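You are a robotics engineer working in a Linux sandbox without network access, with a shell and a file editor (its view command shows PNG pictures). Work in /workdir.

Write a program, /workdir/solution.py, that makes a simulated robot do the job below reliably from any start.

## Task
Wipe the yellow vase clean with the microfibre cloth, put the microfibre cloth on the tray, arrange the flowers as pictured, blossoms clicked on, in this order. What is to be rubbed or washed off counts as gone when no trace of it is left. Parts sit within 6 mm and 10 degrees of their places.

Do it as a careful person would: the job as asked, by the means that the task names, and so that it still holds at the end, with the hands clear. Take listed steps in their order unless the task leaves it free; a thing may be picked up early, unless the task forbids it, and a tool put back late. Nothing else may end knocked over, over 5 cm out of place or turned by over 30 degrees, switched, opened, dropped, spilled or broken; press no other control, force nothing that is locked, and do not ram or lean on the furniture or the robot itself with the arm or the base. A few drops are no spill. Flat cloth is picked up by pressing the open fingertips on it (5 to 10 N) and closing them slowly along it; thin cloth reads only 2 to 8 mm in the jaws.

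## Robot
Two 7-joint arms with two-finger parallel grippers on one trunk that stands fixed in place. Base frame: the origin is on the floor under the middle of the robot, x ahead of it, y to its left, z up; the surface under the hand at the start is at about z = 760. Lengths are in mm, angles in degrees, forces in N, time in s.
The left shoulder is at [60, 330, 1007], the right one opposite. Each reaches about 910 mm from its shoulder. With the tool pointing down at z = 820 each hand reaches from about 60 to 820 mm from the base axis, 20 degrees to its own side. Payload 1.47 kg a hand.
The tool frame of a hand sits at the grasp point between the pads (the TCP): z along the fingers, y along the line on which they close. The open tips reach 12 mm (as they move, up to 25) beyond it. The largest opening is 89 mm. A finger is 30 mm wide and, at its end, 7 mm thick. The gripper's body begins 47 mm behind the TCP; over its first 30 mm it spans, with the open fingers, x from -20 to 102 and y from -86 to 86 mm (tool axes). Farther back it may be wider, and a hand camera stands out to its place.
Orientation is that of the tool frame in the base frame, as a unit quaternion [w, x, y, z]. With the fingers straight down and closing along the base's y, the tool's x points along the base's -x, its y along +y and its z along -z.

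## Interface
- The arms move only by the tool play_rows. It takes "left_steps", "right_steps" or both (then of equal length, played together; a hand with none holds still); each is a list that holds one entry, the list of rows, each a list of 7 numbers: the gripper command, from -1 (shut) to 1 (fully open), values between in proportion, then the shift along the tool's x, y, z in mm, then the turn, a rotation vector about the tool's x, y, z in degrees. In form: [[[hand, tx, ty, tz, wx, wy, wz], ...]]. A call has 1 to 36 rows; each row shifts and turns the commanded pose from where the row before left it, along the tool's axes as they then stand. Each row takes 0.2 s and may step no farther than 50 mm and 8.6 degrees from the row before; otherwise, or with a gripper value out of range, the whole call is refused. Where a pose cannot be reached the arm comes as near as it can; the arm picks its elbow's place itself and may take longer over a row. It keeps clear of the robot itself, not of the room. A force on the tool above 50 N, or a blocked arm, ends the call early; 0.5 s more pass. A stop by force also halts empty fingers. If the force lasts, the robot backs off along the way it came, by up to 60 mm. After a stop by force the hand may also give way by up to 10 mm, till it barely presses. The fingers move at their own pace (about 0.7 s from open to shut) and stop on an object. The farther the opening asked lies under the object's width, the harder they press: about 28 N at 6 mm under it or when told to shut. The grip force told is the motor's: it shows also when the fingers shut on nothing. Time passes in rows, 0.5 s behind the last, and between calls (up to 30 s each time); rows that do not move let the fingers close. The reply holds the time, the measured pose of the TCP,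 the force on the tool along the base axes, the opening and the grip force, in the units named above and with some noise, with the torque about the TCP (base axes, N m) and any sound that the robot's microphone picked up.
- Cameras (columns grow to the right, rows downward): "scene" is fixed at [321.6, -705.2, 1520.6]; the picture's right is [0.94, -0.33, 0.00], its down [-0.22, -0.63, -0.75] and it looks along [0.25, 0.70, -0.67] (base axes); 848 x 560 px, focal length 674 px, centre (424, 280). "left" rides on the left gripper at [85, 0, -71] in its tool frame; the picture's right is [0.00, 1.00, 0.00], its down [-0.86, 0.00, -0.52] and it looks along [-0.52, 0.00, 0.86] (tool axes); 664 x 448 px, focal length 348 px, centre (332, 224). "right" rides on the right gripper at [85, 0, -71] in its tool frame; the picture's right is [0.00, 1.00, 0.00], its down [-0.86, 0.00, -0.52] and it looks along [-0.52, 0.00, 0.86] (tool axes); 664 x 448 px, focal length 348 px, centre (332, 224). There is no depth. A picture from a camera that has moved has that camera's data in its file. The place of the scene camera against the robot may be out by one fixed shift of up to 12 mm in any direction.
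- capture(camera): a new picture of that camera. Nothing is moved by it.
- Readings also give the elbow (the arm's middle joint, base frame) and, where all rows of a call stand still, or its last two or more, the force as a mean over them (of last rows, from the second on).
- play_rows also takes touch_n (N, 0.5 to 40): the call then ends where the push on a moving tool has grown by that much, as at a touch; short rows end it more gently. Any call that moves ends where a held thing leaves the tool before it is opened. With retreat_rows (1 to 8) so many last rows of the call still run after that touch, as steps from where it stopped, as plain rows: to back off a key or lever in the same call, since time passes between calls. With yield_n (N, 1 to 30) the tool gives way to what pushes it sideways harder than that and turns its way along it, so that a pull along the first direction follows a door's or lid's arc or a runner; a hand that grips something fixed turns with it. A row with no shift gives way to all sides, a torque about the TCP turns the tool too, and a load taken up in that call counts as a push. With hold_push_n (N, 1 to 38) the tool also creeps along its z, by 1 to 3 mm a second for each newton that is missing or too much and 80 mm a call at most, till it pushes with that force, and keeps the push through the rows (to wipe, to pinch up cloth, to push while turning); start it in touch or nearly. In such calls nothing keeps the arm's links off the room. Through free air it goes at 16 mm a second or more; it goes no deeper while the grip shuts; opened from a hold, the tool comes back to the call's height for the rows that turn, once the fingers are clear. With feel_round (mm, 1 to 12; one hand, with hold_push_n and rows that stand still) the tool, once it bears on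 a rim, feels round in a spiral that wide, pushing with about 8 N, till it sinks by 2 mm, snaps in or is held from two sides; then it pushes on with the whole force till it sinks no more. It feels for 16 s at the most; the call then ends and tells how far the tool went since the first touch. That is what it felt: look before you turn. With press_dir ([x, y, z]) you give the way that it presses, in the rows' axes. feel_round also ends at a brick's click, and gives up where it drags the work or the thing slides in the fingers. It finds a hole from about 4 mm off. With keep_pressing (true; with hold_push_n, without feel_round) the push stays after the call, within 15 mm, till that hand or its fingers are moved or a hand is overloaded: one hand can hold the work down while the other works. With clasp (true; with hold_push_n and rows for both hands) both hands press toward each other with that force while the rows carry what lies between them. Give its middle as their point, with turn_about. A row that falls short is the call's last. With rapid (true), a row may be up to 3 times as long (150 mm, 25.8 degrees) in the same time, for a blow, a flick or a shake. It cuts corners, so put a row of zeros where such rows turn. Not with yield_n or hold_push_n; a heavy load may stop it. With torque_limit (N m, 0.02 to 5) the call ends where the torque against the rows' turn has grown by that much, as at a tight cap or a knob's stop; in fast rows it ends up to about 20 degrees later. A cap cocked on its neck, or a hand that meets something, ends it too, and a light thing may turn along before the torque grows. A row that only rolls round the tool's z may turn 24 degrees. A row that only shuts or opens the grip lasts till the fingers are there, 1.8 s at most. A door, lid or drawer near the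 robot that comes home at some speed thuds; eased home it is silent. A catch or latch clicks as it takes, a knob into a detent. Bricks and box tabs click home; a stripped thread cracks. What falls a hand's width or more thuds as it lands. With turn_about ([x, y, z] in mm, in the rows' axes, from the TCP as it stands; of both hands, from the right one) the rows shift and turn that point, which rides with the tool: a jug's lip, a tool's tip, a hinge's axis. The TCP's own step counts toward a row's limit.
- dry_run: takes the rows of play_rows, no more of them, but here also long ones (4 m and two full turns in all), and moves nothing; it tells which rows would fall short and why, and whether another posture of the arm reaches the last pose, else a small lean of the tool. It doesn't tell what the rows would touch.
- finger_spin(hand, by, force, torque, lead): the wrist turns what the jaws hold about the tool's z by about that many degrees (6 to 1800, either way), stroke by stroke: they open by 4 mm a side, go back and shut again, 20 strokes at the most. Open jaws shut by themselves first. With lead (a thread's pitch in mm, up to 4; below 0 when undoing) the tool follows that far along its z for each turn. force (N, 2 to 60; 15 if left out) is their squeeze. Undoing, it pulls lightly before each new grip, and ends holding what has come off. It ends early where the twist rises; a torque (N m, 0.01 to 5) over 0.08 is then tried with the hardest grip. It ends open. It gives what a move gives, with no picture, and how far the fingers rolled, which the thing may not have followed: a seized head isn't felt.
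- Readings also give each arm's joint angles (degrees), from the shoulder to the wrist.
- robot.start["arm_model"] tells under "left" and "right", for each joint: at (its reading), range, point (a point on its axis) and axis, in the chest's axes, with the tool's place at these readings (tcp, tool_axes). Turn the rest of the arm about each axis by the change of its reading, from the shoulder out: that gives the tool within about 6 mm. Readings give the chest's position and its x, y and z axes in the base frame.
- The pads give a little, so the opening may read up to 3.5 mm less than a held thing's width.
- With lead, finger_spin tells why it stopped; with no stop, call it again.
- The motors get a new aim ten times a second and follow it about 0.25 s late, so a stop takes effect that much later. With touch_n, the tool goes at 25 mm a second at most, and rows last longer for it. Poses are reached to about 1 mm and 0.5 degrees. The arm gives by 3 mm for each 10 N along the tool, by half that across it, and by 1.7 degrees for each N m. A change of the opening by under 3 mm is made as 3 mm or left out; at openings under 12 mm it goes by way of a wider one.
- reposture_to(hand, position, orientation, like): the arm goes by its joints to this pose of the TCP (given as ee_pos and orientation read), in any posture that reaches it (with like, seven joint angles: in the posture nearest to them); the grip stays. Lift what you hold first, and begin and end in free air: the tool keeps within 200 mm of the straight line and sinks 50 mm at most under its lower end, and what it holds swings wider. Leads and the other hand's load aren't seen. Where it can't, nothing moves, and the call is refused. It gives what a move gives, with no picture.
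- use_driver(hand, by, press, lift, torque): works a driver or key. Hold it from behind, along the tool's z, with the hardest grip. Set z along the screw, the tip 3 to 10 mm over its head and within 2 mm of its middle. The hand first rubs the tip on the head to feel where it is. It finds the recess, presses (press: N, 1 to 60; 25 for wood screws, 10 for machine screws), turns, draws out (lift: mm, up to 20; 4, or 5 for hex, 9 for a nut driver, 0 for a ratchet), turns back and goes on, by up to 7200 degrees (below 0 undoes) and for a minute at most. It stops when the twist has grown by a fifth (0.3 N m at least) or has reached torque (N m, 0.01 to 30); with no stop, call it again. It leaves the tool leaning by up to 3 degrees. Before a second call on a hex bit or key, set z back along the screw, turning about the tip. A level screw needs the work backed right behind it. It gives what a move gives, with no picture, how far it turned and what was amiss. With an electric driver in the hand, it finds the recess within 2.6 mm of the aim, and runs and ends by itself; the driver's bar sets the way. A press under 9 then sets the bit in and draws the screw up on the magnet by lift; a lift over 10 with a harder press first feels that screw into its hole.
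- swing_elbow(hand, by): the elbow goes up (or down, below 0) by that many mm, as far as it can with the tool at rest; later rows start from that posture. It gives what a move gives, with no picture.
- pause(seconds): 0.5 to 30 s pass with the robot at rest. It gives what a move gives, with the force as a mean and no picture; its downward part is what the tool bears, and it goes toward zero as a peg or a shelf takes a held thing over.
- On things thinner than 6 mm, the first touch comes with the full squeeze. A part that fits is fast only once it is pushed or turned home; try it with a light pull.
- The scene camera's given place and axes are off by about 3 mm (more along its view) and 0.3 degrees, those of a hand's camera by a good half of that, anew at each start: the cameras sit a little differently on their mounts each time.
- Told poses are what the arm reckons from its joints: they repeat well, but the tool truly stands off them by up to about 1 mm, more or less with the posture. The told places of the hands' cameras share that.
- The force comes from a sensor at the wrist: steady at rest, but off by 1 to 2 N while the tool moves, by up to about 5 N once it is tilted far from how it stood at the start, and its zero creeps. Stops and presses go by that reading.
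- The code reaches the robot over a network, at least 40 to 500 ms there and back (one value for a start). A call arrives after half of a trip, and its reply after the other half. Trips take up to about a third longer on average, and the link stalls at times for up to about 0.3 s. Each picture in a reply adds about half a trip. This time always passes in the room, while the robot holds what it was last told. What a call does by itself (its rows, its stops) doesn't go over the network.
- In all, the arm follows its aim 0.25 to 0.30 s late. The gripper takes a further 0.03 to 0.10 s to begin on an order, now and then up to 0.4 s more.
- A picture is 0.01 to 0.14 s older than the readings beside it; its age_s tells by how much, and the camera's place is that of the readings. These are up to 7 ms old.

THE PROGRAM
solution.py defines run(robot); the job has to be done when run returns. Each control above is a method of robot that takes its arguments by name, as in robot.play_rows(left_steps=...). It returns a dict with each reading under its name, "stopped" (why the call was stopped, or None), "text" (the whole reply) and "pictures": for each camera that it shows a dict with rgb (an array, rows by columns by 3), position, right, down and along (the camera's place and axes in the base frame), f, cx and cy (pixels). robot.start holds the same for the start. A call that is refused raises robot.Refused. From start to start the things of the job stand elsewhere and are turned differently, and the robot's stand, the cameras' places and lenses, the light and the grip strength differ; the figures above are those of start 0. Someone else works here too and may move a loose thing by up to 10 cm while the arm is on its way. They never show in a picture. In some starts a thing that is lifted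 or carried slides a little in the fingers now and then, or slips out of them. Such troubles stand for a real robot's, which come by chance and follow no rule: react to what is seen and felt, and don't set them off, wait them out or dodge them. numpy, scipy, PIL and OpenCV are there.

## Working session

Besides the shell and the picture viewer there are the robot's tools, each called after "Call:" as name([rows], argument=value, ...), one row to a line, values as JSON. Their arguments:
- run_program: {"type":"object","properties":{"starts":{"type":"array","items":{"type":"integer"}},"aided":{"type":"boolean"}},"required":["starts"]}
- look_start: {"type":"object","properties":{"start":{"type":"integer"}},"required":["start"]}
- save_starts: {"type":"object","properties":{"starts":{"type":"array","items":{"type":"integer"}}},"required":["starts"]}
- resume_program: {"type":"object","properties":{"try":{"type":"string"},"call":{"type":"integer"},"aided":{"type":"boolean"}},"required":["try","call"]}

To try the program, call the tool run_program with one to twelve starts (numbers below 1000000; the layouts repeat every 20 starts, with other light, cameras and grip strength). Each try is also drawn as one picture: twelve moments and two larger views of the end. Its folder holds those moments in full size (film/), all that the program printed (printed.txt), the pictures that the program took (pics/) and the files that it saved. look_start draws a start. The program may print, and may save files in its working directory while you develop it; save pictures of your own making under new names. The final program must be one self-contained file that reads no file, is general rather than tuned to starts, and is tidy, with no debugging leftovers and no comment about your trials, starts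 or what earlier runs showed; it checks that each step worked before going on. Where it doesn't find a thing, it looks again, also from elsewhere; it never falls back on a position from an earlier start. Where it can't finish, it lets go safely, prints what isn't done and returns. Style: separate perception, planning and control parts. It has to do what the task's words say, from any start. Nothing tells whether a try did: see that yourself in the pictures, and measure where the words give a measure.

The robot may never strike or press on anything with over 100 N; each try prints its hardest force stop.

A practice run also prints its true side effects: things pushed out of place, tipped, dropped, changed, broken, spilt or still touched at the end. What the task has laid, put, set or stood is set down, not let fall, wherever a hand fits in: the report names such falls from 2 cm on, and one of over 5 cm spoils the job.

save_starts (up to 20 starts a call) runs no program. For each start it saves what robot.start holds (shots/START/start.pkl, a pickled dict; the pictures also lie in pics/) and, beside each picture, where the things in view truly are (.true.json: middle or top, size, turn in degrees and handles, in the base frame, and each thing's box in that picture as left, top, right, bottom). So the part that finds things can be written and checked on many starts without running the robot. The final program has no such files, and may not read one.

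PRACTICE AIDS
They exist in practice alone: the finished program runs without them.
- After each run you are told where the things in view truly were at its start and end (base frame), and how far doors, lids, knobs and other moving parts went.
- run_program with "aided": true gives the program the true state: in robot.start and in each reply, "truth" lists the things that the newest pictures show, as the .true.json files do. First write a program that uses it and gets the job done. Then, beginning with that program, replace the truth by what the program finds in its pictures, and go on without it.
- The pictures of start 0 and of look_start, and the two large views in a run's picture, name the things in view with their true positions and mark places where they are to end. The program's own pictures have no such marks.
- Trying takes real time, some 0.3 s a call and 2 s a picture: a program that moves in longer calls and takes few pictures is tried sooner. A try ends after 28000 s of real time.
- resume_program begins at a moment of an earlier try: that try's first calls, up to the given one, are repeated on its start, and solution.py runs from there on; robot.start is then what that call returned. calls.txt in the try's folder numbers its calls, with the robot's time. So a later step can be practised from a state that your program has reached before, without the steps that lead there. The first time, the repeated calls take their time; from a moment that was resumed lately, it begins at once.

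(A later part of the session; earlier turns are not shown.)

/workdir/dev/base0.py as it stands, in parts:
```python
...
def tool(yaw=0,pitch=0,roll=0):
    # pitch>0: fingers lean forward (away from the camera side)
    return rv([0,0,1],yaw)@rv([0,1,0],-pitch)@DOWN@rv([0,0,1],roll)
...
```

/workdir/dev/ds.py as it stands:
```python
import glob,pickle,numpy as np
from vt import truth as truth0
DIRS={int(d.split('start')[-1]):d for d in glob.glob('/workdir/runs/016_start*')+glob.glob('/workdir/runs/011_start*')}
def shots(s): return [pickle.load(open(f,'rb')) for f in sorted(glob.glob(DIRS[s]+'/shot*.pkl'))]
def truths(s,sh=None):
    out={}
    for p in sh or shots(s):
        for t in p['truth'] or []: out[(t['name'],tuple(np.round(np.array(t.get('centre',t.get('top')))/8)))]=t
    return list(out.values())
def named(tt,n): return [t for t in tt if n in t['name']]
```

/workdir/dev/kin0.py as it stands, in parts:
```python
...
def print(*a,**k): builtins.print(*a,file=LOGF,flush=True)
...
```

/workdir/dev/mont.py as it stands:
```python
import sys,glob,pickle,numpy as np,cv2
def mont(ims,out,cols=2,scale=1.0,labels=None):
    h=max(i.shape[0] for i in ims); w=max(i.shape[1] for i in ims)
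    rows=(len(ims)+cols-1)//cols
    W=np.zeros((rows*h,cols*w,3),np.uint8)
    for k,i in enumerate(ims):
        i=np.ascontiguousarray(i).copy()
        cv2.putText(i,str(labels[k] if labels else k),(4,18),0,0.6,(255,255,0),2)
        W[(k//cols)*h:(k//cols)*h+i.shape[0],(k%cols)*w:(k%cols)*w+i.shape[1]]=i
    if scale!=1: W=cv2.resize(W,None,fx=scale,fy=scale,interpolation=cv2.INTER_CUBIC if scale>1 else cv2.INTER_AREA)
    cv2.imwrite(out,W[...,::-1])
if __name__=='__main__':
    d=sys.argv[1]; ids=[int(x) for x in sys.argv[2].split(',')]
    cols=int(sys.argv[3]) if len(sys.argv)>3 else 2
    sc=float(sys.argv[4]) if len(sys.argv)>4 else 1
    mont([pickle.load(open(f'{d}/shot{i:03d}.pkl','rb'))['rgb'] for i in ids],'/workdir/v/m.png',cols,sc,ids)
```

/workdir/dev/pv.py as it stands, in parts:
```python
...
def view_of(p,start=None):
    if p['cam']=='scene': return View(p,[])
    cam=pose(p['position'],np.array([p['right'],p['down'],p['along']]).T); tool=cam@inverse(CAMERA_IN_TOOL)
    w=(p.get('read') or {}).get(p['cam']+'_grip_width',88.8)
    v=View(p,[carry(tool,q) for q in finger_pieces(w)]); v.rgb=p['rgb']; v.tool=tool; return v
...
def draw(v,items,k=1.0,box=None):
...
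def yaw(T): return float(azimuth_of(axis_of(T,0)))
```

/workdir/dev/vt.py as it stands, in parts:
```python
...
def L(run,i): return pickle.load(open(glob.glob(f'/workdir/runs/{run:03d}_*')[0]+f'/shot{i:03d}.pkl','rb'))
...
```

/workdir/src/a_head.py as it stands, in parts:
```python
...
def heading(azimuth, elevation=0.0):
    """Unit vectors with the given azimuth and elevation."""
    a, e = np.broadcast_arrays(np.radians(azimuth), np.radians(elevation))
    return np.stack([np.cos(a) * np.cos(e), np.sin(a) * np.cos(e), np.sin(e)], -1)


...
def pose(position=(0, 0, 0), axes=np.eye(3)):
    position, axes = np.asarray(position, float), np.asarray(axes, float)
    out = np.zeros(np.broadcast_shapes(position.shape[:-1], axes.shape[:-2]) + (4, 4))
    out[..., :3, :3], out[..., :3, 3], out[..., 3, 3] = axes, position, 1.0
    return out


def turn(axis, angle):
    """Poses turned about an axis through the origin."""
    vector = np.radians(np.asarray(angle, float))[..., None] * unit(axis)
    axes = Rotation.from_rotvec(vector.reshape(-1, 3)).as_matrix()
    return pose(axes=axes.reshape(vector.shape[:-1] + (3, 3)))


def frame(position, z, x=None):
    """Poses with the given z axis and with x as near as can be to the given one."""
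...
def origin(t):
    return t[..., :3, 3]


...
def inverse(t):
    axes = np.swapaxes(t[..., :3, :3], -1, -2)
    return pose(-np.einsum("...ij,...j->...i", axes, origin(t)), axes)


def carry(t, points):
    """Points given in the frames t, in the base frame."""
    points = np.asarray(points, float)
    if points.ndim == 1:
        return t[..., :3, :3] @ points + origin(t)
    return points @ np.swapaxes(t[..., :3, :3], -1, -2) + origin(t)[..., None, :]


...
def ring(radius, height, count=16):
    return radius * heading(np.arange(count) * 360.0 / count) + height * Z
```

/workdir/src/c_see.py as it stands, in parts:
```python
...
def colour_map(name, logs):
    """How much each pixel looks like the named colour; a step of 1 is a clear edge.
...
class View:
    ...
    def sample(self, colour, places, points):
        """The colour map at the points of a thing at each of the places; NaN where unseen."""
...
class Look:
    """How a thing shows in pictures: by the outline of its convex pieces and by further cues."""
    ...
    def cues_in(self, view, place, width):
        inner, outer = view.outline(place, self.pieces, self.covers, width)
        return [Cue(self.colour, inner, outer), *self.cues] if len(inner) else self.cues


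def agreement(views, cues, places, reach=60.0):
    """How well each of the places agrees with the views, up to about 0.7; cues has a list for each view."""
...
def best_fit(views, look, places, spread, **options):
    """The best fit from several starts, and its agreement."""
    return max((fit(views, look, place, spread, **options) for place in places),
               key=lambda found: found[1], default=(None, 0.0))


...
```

View /workdir/v/m.png

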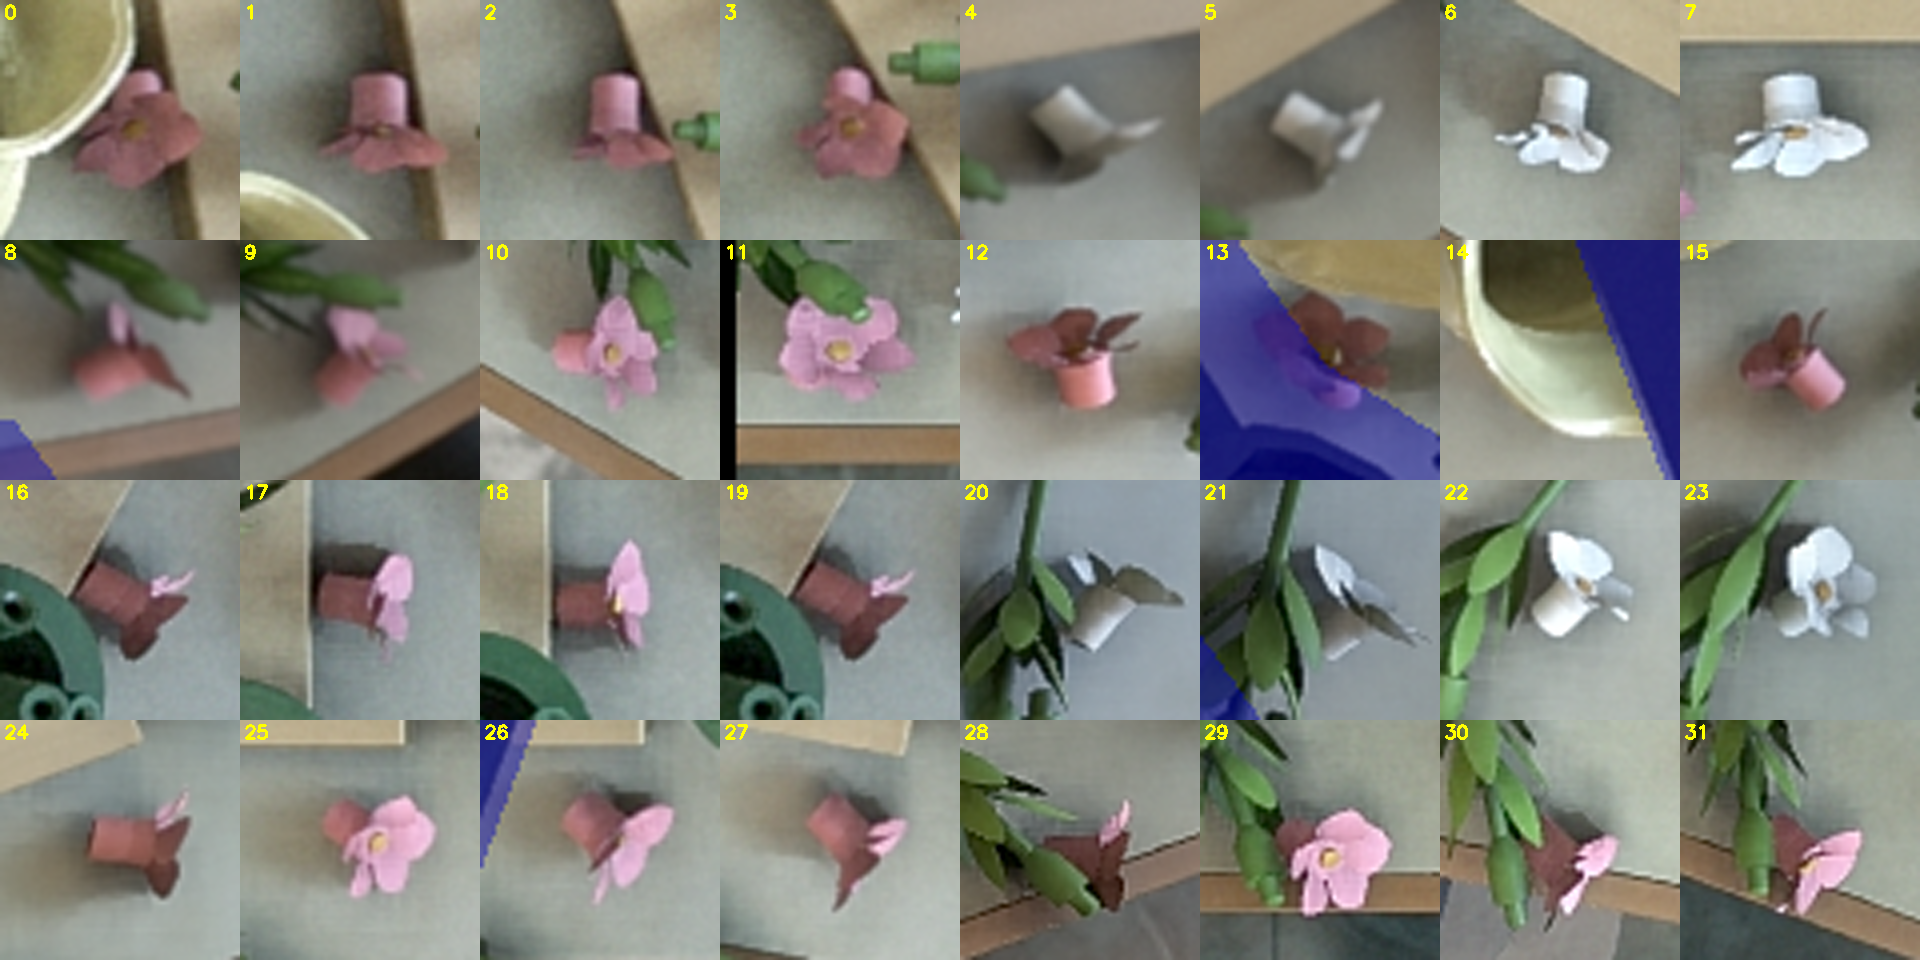

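```bash
cd /workdir/dev; cat > p3.py <<'E'
from pv import *
from vt import L
from scipy.optimize import minimize
np.set_printoptions(suppress=True,precision=2)
V=[view_of(L(4,i)) for i in (10,11,12)]
def mk(a):
    r0,z0,r1,z1,tw,w,sk,rt,ht=a
    u=np.linspace(0,2*np.pi,12,endpoint=False); share=(1-np.cos(u))/2; side=w*np.sin(u)*np.abs(np.sin(u))**sk
    petal=np.stack([r0+share*(r1-r0),side,z0+share*(z1-z0)+tw*side],1)
    return Look('pink',[rod(rt,0,ht),*carry(turn(Z,np.arange(5)*72.0),petal)],[Cue("gold", ring(1.2, 18.5, 8), ring(5.5, 18.0, 8), 0.35)],reach=15)
best=None
for tw in (-0.3,0.3):
    a=np.array([4.5,16,17.3,21.5,tw,7.2,0.2,5.75,16]); P=pose((268,-76,760))@turn(Z,3)
    for it in range(4):
        P,sc=fit(V,mk(a),P,(1,1,1,0,0,3),17)
        f=lambda a:-agreement(V,[mk(a).cues_in(v,P,1.5) for v in V],P[None])[0]
        rs=np.random.default_rng(it); fa=f(a)
        for k in range(400):
            b=a+rs.normal(size=9)*np.array([.5,.5,.3,.4,.04,.2,.1,.05,.3])*(rs.random(9)<0.4); fb=f(b)
            if fb<fa: a,fa=b,fb
    print(tw,a,fa,origin(P),yaw(P))
    if best is None or fa<best[0]: best=(fa,a,P)
mont([draw(v,[(mk(best[1]),best[2],(0,0,255))],4,(carry(best[2],15*Z),70)) for v in V],'/workdir/v/m.png',3)
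E
python3 p3.py
```

```text
/workdir/dev/p3.py:8: RuntimeWarning: divide by zero encountered in power
  u=np.linspace(0,2*np.pi,12,endpoint=False); share=(1-np.cos(u))/2; side=w*np.sin(u)*np.abs(np.sin(u))**sk
/workdir/dev/p3.py:8: RuntimeWarning: invalid value encountered in multiply
  u=np.linspace(0,2*np.pi,12,endpoint=False); share=(1-np.cos(u))/2; side=w*np.sin(u)*np.abs(np.sin(u))**sk
Traceback (most recent call last):
  File "/workdir/dev/p3.py", line 19, in <module>
    b=a+rs.normal(size=9)*np.array([.5,.5,.3,.4,.04,.2,.1,.05,.3])*(rs.random(9)<0.4); fb=f(b)
                                                                                          ~^^^
  File "/workdir/dev/p3.py", line 16, in <lambda>
    f=lambda a:-agreement(V,[mk(a).cues_in(v,P,1.5) for v in V],P[None])[0]
                             ~~~~~~~~~~~~~^^^^^^^^^
  File "<string>", line 354, in cues_in
  File "<string>", line 319, in outline
ValueError: cannot convert float NaN to integer
```

View /workdir/v/m.png

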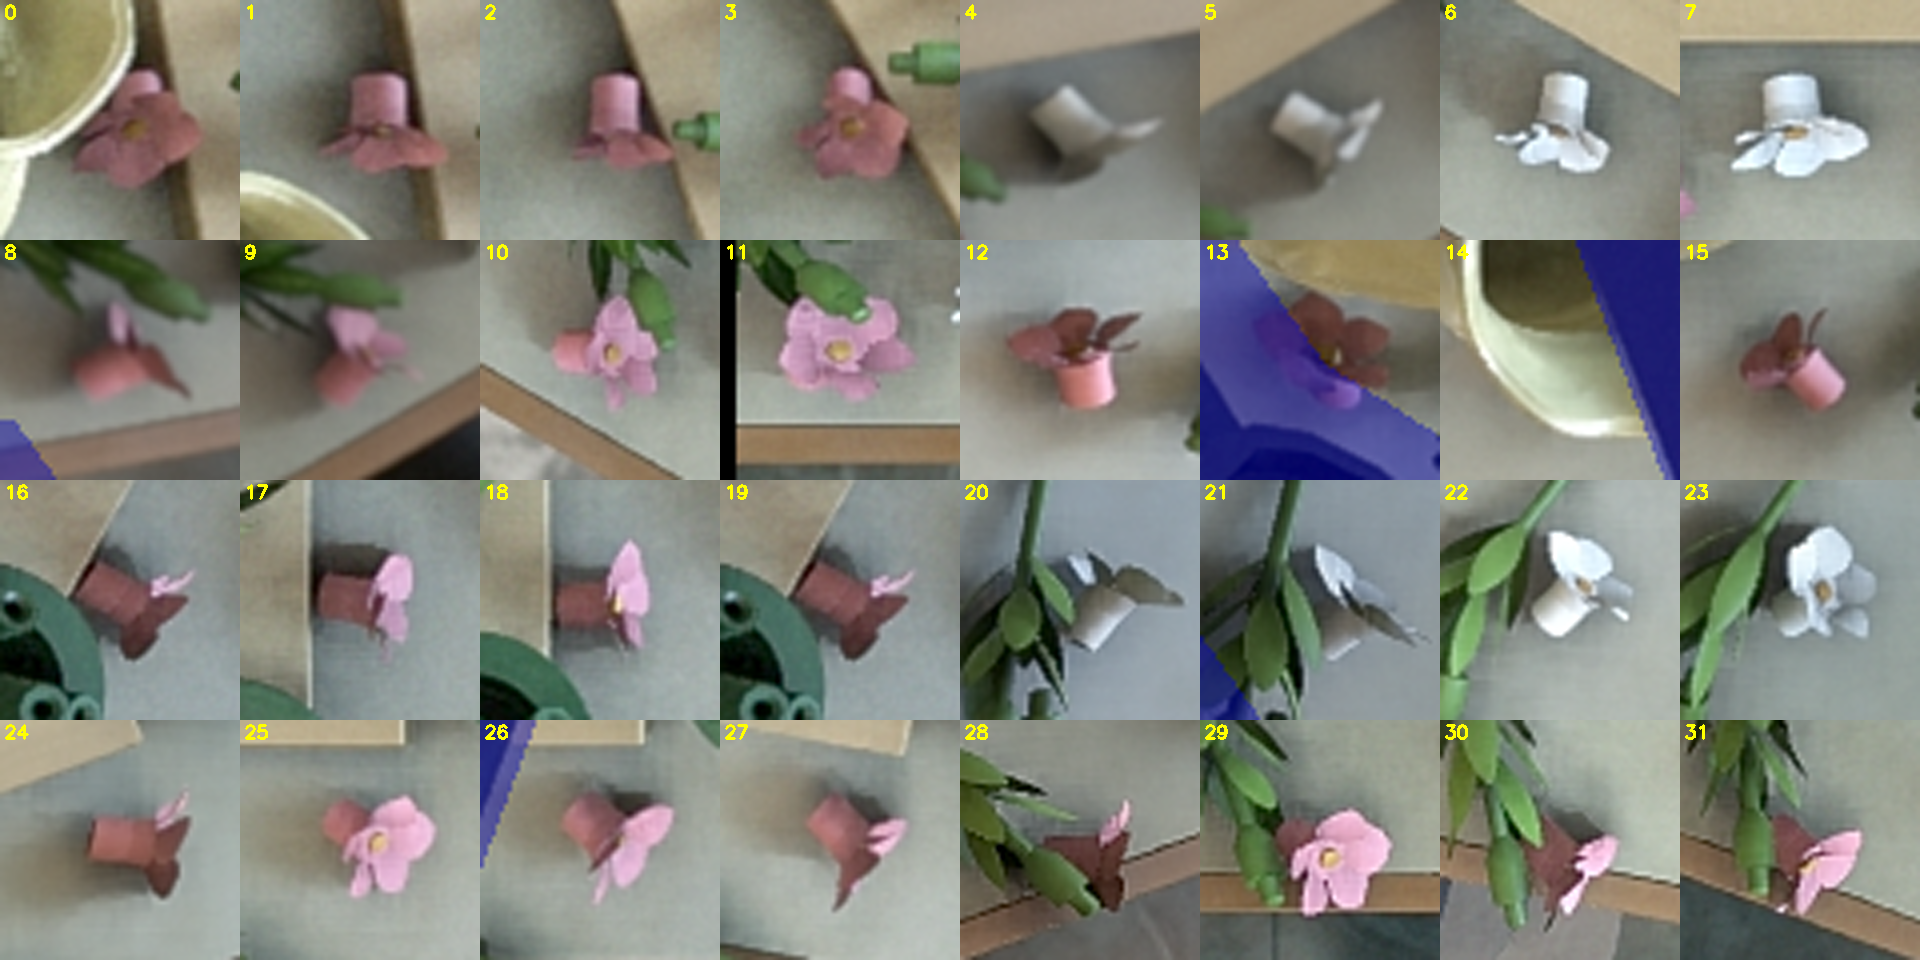

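```bash
cd /workdir/dev; cat > p3.py <<'E'
from pv import *
from vt import L
np.set_printoptions(suppress=True,precision=2)
V=[view_of(L(4,i)) for i in (10,11,12)]
p=L(7,12); p['read']={p['cam']+'_grip_width':33}; H=view_of(p)
def mk(a):
    r0,z0,r1,z1,tw,w,sk,rt,ht,off=a
    u=np.linspace(0,2*np.pi,12,endpoint=False); share=(1-np.cos(u))/2; side=w*np.sin(u)*(1e-6+np.abs(np.sin(u)))**sk
    petal=np.stack([r0+share*(r1-r0),side+off*(1-share),z0+share*(z1-z0)+tw*side],1)
    return Look('pink',[rod(rt,0,ht),*carry(turn(Z,np.arange(5)*72.0),petal)],[Cue("gold", ring(1.2, 18.5, 8), ring(5.5, 18.0, 8), 0.35)],reach=15)
best=None
for tw in (-0.3,0.3):
    a=np.array([4.5,16,17.3,21.5,tw,7.2,0.2,5.75,16,0]); P=pose((268,-76,760))@turn(Z,3)
    Q,_=best_fit([H],mk(a),[H.tool@frame((0,0,34),-Z,heading(y)) for y in range(0,72,12)],(2,1,1,5,5,8),pivot=17)
    for it in range(4):
        P,sc=fit(V,mk(a),P,(1,1,1,0,0,3),17); Q,sq=fit([H],mk(a),Q,(1,1,1,2,2,3),17)
        f=lambda a:-agreement(V,[mk(a).cues_in(v,P,1.5) for v in V],P[None])[0]-0.6*agreement([H],[mk(a).cues_in(H,Q,1.5)],Q[None])[0]
        rs=np.random.default_rng(it); fa=f(a)
        for k in range(400):
            b=a+rs.normal(size=10)*np.array([.5,.5,.3,.4,.04,.2,.1,.05,.3,.3])*(rs.random(10)<0.4); fb=f(b)
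            if fb<fa: a,fa=b,fb
    print(tw,a,fa,origin(P),yaw(P),(inverse(H.tool)@Q)[:3].round(2))
    if best is None or fa<best[0]: best=(fa,a,P,Q)
mont([draw(v,[(mk(best[1]),P,(0,0,255))],3.2,(carry(P,15*Z),70)) for v,P in zip(V+[H],[best[2]]*3+[best[3]])],'/workdir/v/m.png',4)
E
python3 p3.py
```

```text
-0.3 [-0.17 18.22 18.13 22.29 -0.27  8.3   0.29  6.12 14.5   0.67] -0.9145140743683362 [267.81 -75.31 760.8 ] 7.212240126135386 [[ 0.98  0.17  0.06 -2.  ]
 [ 0.17 -0.99 -0.02 -0.4 ]
 [ 0.06  0.03 -1.   34.4 ]]
0.3 [-1.91 21.18 18.16 23.17 -0.22  8.53  0.32  6.36 16.89  2.52] -1.0485056011636522 [267.81 -75.35 759.75] 5.139115363748504 [[ 0.82  0.58  0.   -1.67]
 [ 0.58 -0.82 -0.   -0.44]
 [ 0.    0.   -1.   33.89]]
```

View /workdir/v/m.png

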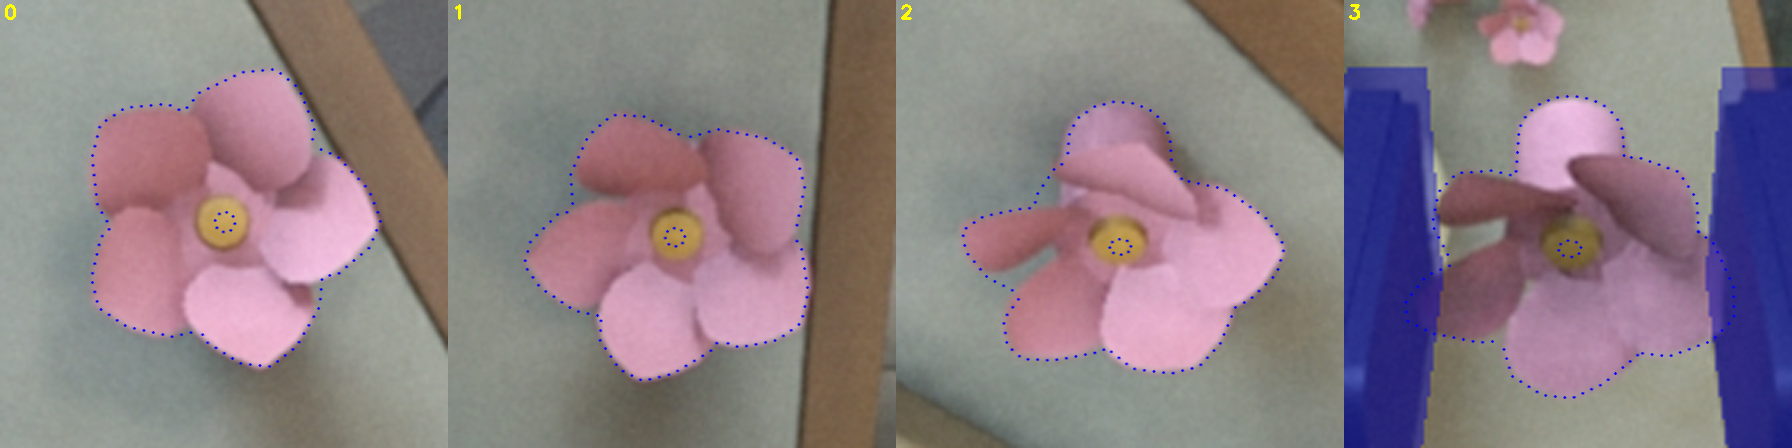

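```bash
cd /workdir/dev; python3 - <<'E'
from pv import *
from vt import L
np.set_printoptions(suppress=True,precision=2,linewidth=200)
def prof(p,row,c0,c1,name):
    v=view_of(p); l=v.logs[row,c0:c1]; a=l[:,0]-l[:,1]; b=l[:,2]-l[:,1]
    print('rgb',p['rgb'][row,c0:c1].T,sep='\n'); print('tint',0.85*a+0.5*b); print('map ',colour_map(name,v.logs)[row,c0:c1])
prof(L(7,12),278,308,356,'pink')
p=L(4,0); prof(p,290,305,345,'leaf')
E
```

```text
rgb
[[120 119 121 123 125 141 163 180 195 197 197 201 206 211 214 210 213 216 218 222 221 226 227 228 228 229 229 228 225 224 216 209 203 197 190 182 174 166 147 134 135 141 141 137 137 132 134 135]
 [126 125 126 125 122 120 128 136 145 146 146 149 151 157 159 157 159 161 162 167 166 171 172 170 171 174 173 172 169 169 162 155 151 144 140 132 125 122 108 103 118 137 144 141 141 138 140 141]
 [114 113 115 116 117 129 150 167 180 183 184 189 193 199 203 199 201 204 206 211 210 214 213 214 215 215 216 215 211 211 202 194 188 180 174 167 159 150 131 116 120 131 132 128 128 125 127 126]]
tint [-0.08 -0.08 -0.07 -0.04  0.03  0.15  0.26  0.32  0.34  0.35  0.36  0.36  0.36  0.35  0.35  0.35  0.35  0.35  0.35  0.34  0.34  0.34  0.34  0.34  0.34  0.33  0.33  0.33  0.34  0.34  0.34  0.35  0.35
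  0.36  0.36  0.37  0.37  0.35  0.33  0.25  0.12  0.02 -0.04 -0.06 -0.07 -0.08 -0.08 -0.08]
map  [0.   0.   0.   0.   0.   0.43 0.92 1.   1.   1.   1.   1.   1.   1.   1.   1.   1.   1.   1.   1.   1.   1.   1.   1.   1.   1.   1.   1.   1.   1.   1.   1.   1.   1.   1.   1.   1.   1.   1.
 0.85 0.28 0.   0.   0.   0.   0.   0.   0.  ]
rgb
[[ 78  61  51  55  56  57  58  60  57  52  56  70  80  85  85  87  90  92  92  96 102 103 107 112 111 114 115 113 116 118 119 119 118 116 121 122 124 122 120 121]
 [ 93  83  80  88  90  91  91  91  88  80  81  90  96 101  98 102 105 105 107 112 116 118 123 127 127 130 130 130 132 134 135 135 133 131 136 137 139 137 138 138]
 [ 80  59  46  45  44  42  43  44  43  41  52  75  90  97  96 101 103 104 105 112 117 116 120 124 124 127 128 126 128 130 131 132 131 129 135 134 135 134 135 135]]
tint [-0.23 -0.37 -0.54 -0.63 -0.67 -0.68 -0.67 -0.65 -0.64 -0.58 -0.45 -0.29 -0.19 -0.14 -0.13 -0.13 -0.13 -0.12 -0.12 -0.12 -0.11 -0.12 -0.12 -0.12 -0.11 -0.11 -0.11 -0.12 -0.12 -0.12 -0.11 -0.11 -0.1
 -0.1  -0.1  -0.1  -0.1  -0.11 -0.11 -0.12]
map  [0.09 0.71 1.   1.   1.   1.   1.   1.   1.   1.   1.   0.14 0.   0.   0.   0.   0.   0.   0.   0.   0.   0.   0.   0.   0.   0.   0.   0.   0.   0.   0.   0.   0.   0.   0.   0.   0.   0.   0.
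 0.  ]
```

```bash
cd /workdir/dev; sed -i 's/for tw in (-0.3,0.3):/for tw in (-0.3,-0.5):/; s/fb=f(b)$/b[0]=max(b[0],3.5); b[7]=min(b[7],6.1); fb=f(b)/; s/a=np.array(\[4.5,16,17.3,21.5,tw,7.2,0.2,5.75,16,0\])/a=np.array([4.5,17,17.8,22,tw,7.8,0.1,6,16.5,0])/; s/range(0,72,12)\],(2,1,1,5,5,8)/(30,36)],(2,1,1,2,2,8)/' p3.py; python3 p3.py
```

```text
-0.3 [ 3.5  18.97 17.84 22.6  -0.22  7.82  0.16  6.1  17.73 -0.13] -1.0108923039350617 [267.77 -75.28 760.28] 8.118597638911918 [[ 0.86  0.51 -0.02 -0.07]
 [ 0.51 -0.86 -0.02 -0.37]
 [-0.02  0.01 -1.   32.13]]
-0.5 [ 3.5  19.39 17.63 22.99 -0.27  7.6  -0.01  6.1  18.   -1.14] -1.0098781485075514 [267.79 -75.33 759.92] 10.12652920034817 [[ 0.88  0.48 -0.   -0.86]
 [ 0.48 -0.88 -0.01 -0.45]
 [-0.01  0.01 -1.   33.16]]
```

View /workdir/v/m.png

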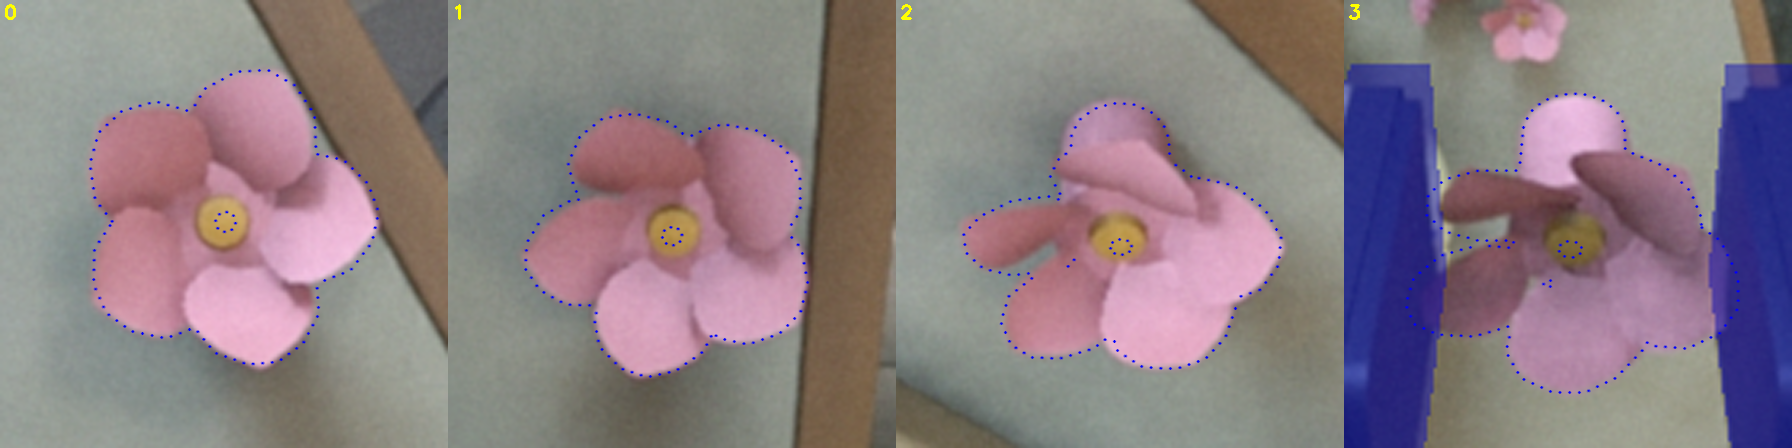

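```bash
cd /workdir/dev; cat > p3.py <<'E'
from pv import *
from vt import L
np.set_printoptions(suppress=True,precision=1)
V=[view_of(L(4,i)) for i in (10,11,12)]
p=L(7,12); p['read']={p['cam']+'_grip_width':33}; H=view_of(p)
def mk(a): return Look('pink',[rod(6,0,17),*carry(turn(Z,np.arange(5)*72.0),a)],[Cue("gold", ring(1.2, 19, 8), ring(5.5, 18.0, 8), 0.35)],reach=15)
xy=np.array([(5.3,0),(6.5,4.5),(9.5,7.3),(13,7.3),(16,4.3),(17.8,0),(16,-3.8),(12.5,-6.5),(9,-7),(6.3,-4.5)])
a0=np.c_[xy,17+(xy[:,0]-5.3)*0.42-0.33*xy[:,1]]; a=a0.copy()
P=pose((268,-75.3,760))@turn(Z,4)
Q,_=best_fit([H],mk(a),[H.tool@frame((-1.5,0,34),-Z,heading(y)) for y in (30,36)],(1,1,.5,1,1,8),pivot=17)
def sc(a,vs,P):
    lk=mk(a); cs=[lk.cues_in(v,P,1.5) for v in vs]; s=agreement(vs,cs,P[None])[0]
    e=[np.nanmean(np.tanh(3*np.abs(v.sample('light',P[None],c[0].inner)-v.sample('light',P[None],c[0].outer)))) for v,c in zip(vs,cs)]
    return s+0.4*np.mean(e)
for it in range(6):
    f=lambda a:-sc(a,V,P)-0.5*sc(a,[H],Q)+0.0012*((a-a0)**2).sum()
    rs=np.random.default_rng(it); fa=f(a)
    for k in range(700):
        b=a.copy(); b[rs.integers(10)]+=rs.normal(size=3)*0.35; fb=f(b)
        if fb<fa: a,fa=b,fb
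    P,s1=fit(V,mk(a),P,(1,1,0,0,0,0),17); Q,s2=fit([H],mk(a),Q,(1,1,.5,1,1,3),17); print(fa,s1,s2)
print(a.round(1).tolist(),origin(P),yaw(P),(inverse(H.tool)@Q)[:3].round(2).tolist())
mont([draw(v,[(mk(a),P,(0,0,255))],3.2,(carry(P,15*Z),70)) for v,P in zip(V+[H],[P]*3+[Q])],'/workdir/v/m.png',4)
E
python3 p3.py
```

```text
-1.173615668416059 0.6876599452421146 0.4955934286073241
-1.29985165887561 0.6967403727360935 0.5996331794315746
-1.3407224118207497 0.7032707982189389 0.6078110623421167
-1.34912423633744 0.7092803661504565 0.6130615025455689
-1.3602266779862482 0.7112141638967497 0.624357720078222
-1.3605756727861504 0.7111546144552449 0.624452965370379
[[4.4, -0.4, 17.1], [6.1, 4.4, 16.0], [9.1, 7.6, 17.3], [12.9, 8.1, 20.2], [16.2, 5.1, 21.5], [18.3, -0.2, 23.0], [15.9, -3.8, 23.6], [12.0, -6.9, 24.2], [7.4, -7.5, 22.8], [5.0, -4.7, 17.9]] [267.8 -75.3 760. ] 4.0 [[0.82, 0.57, -0.01, -1.2], [0.57, -0.82, 0.01, -0.49], [-0.01, -0.01, -1.0, 33.42]]
```

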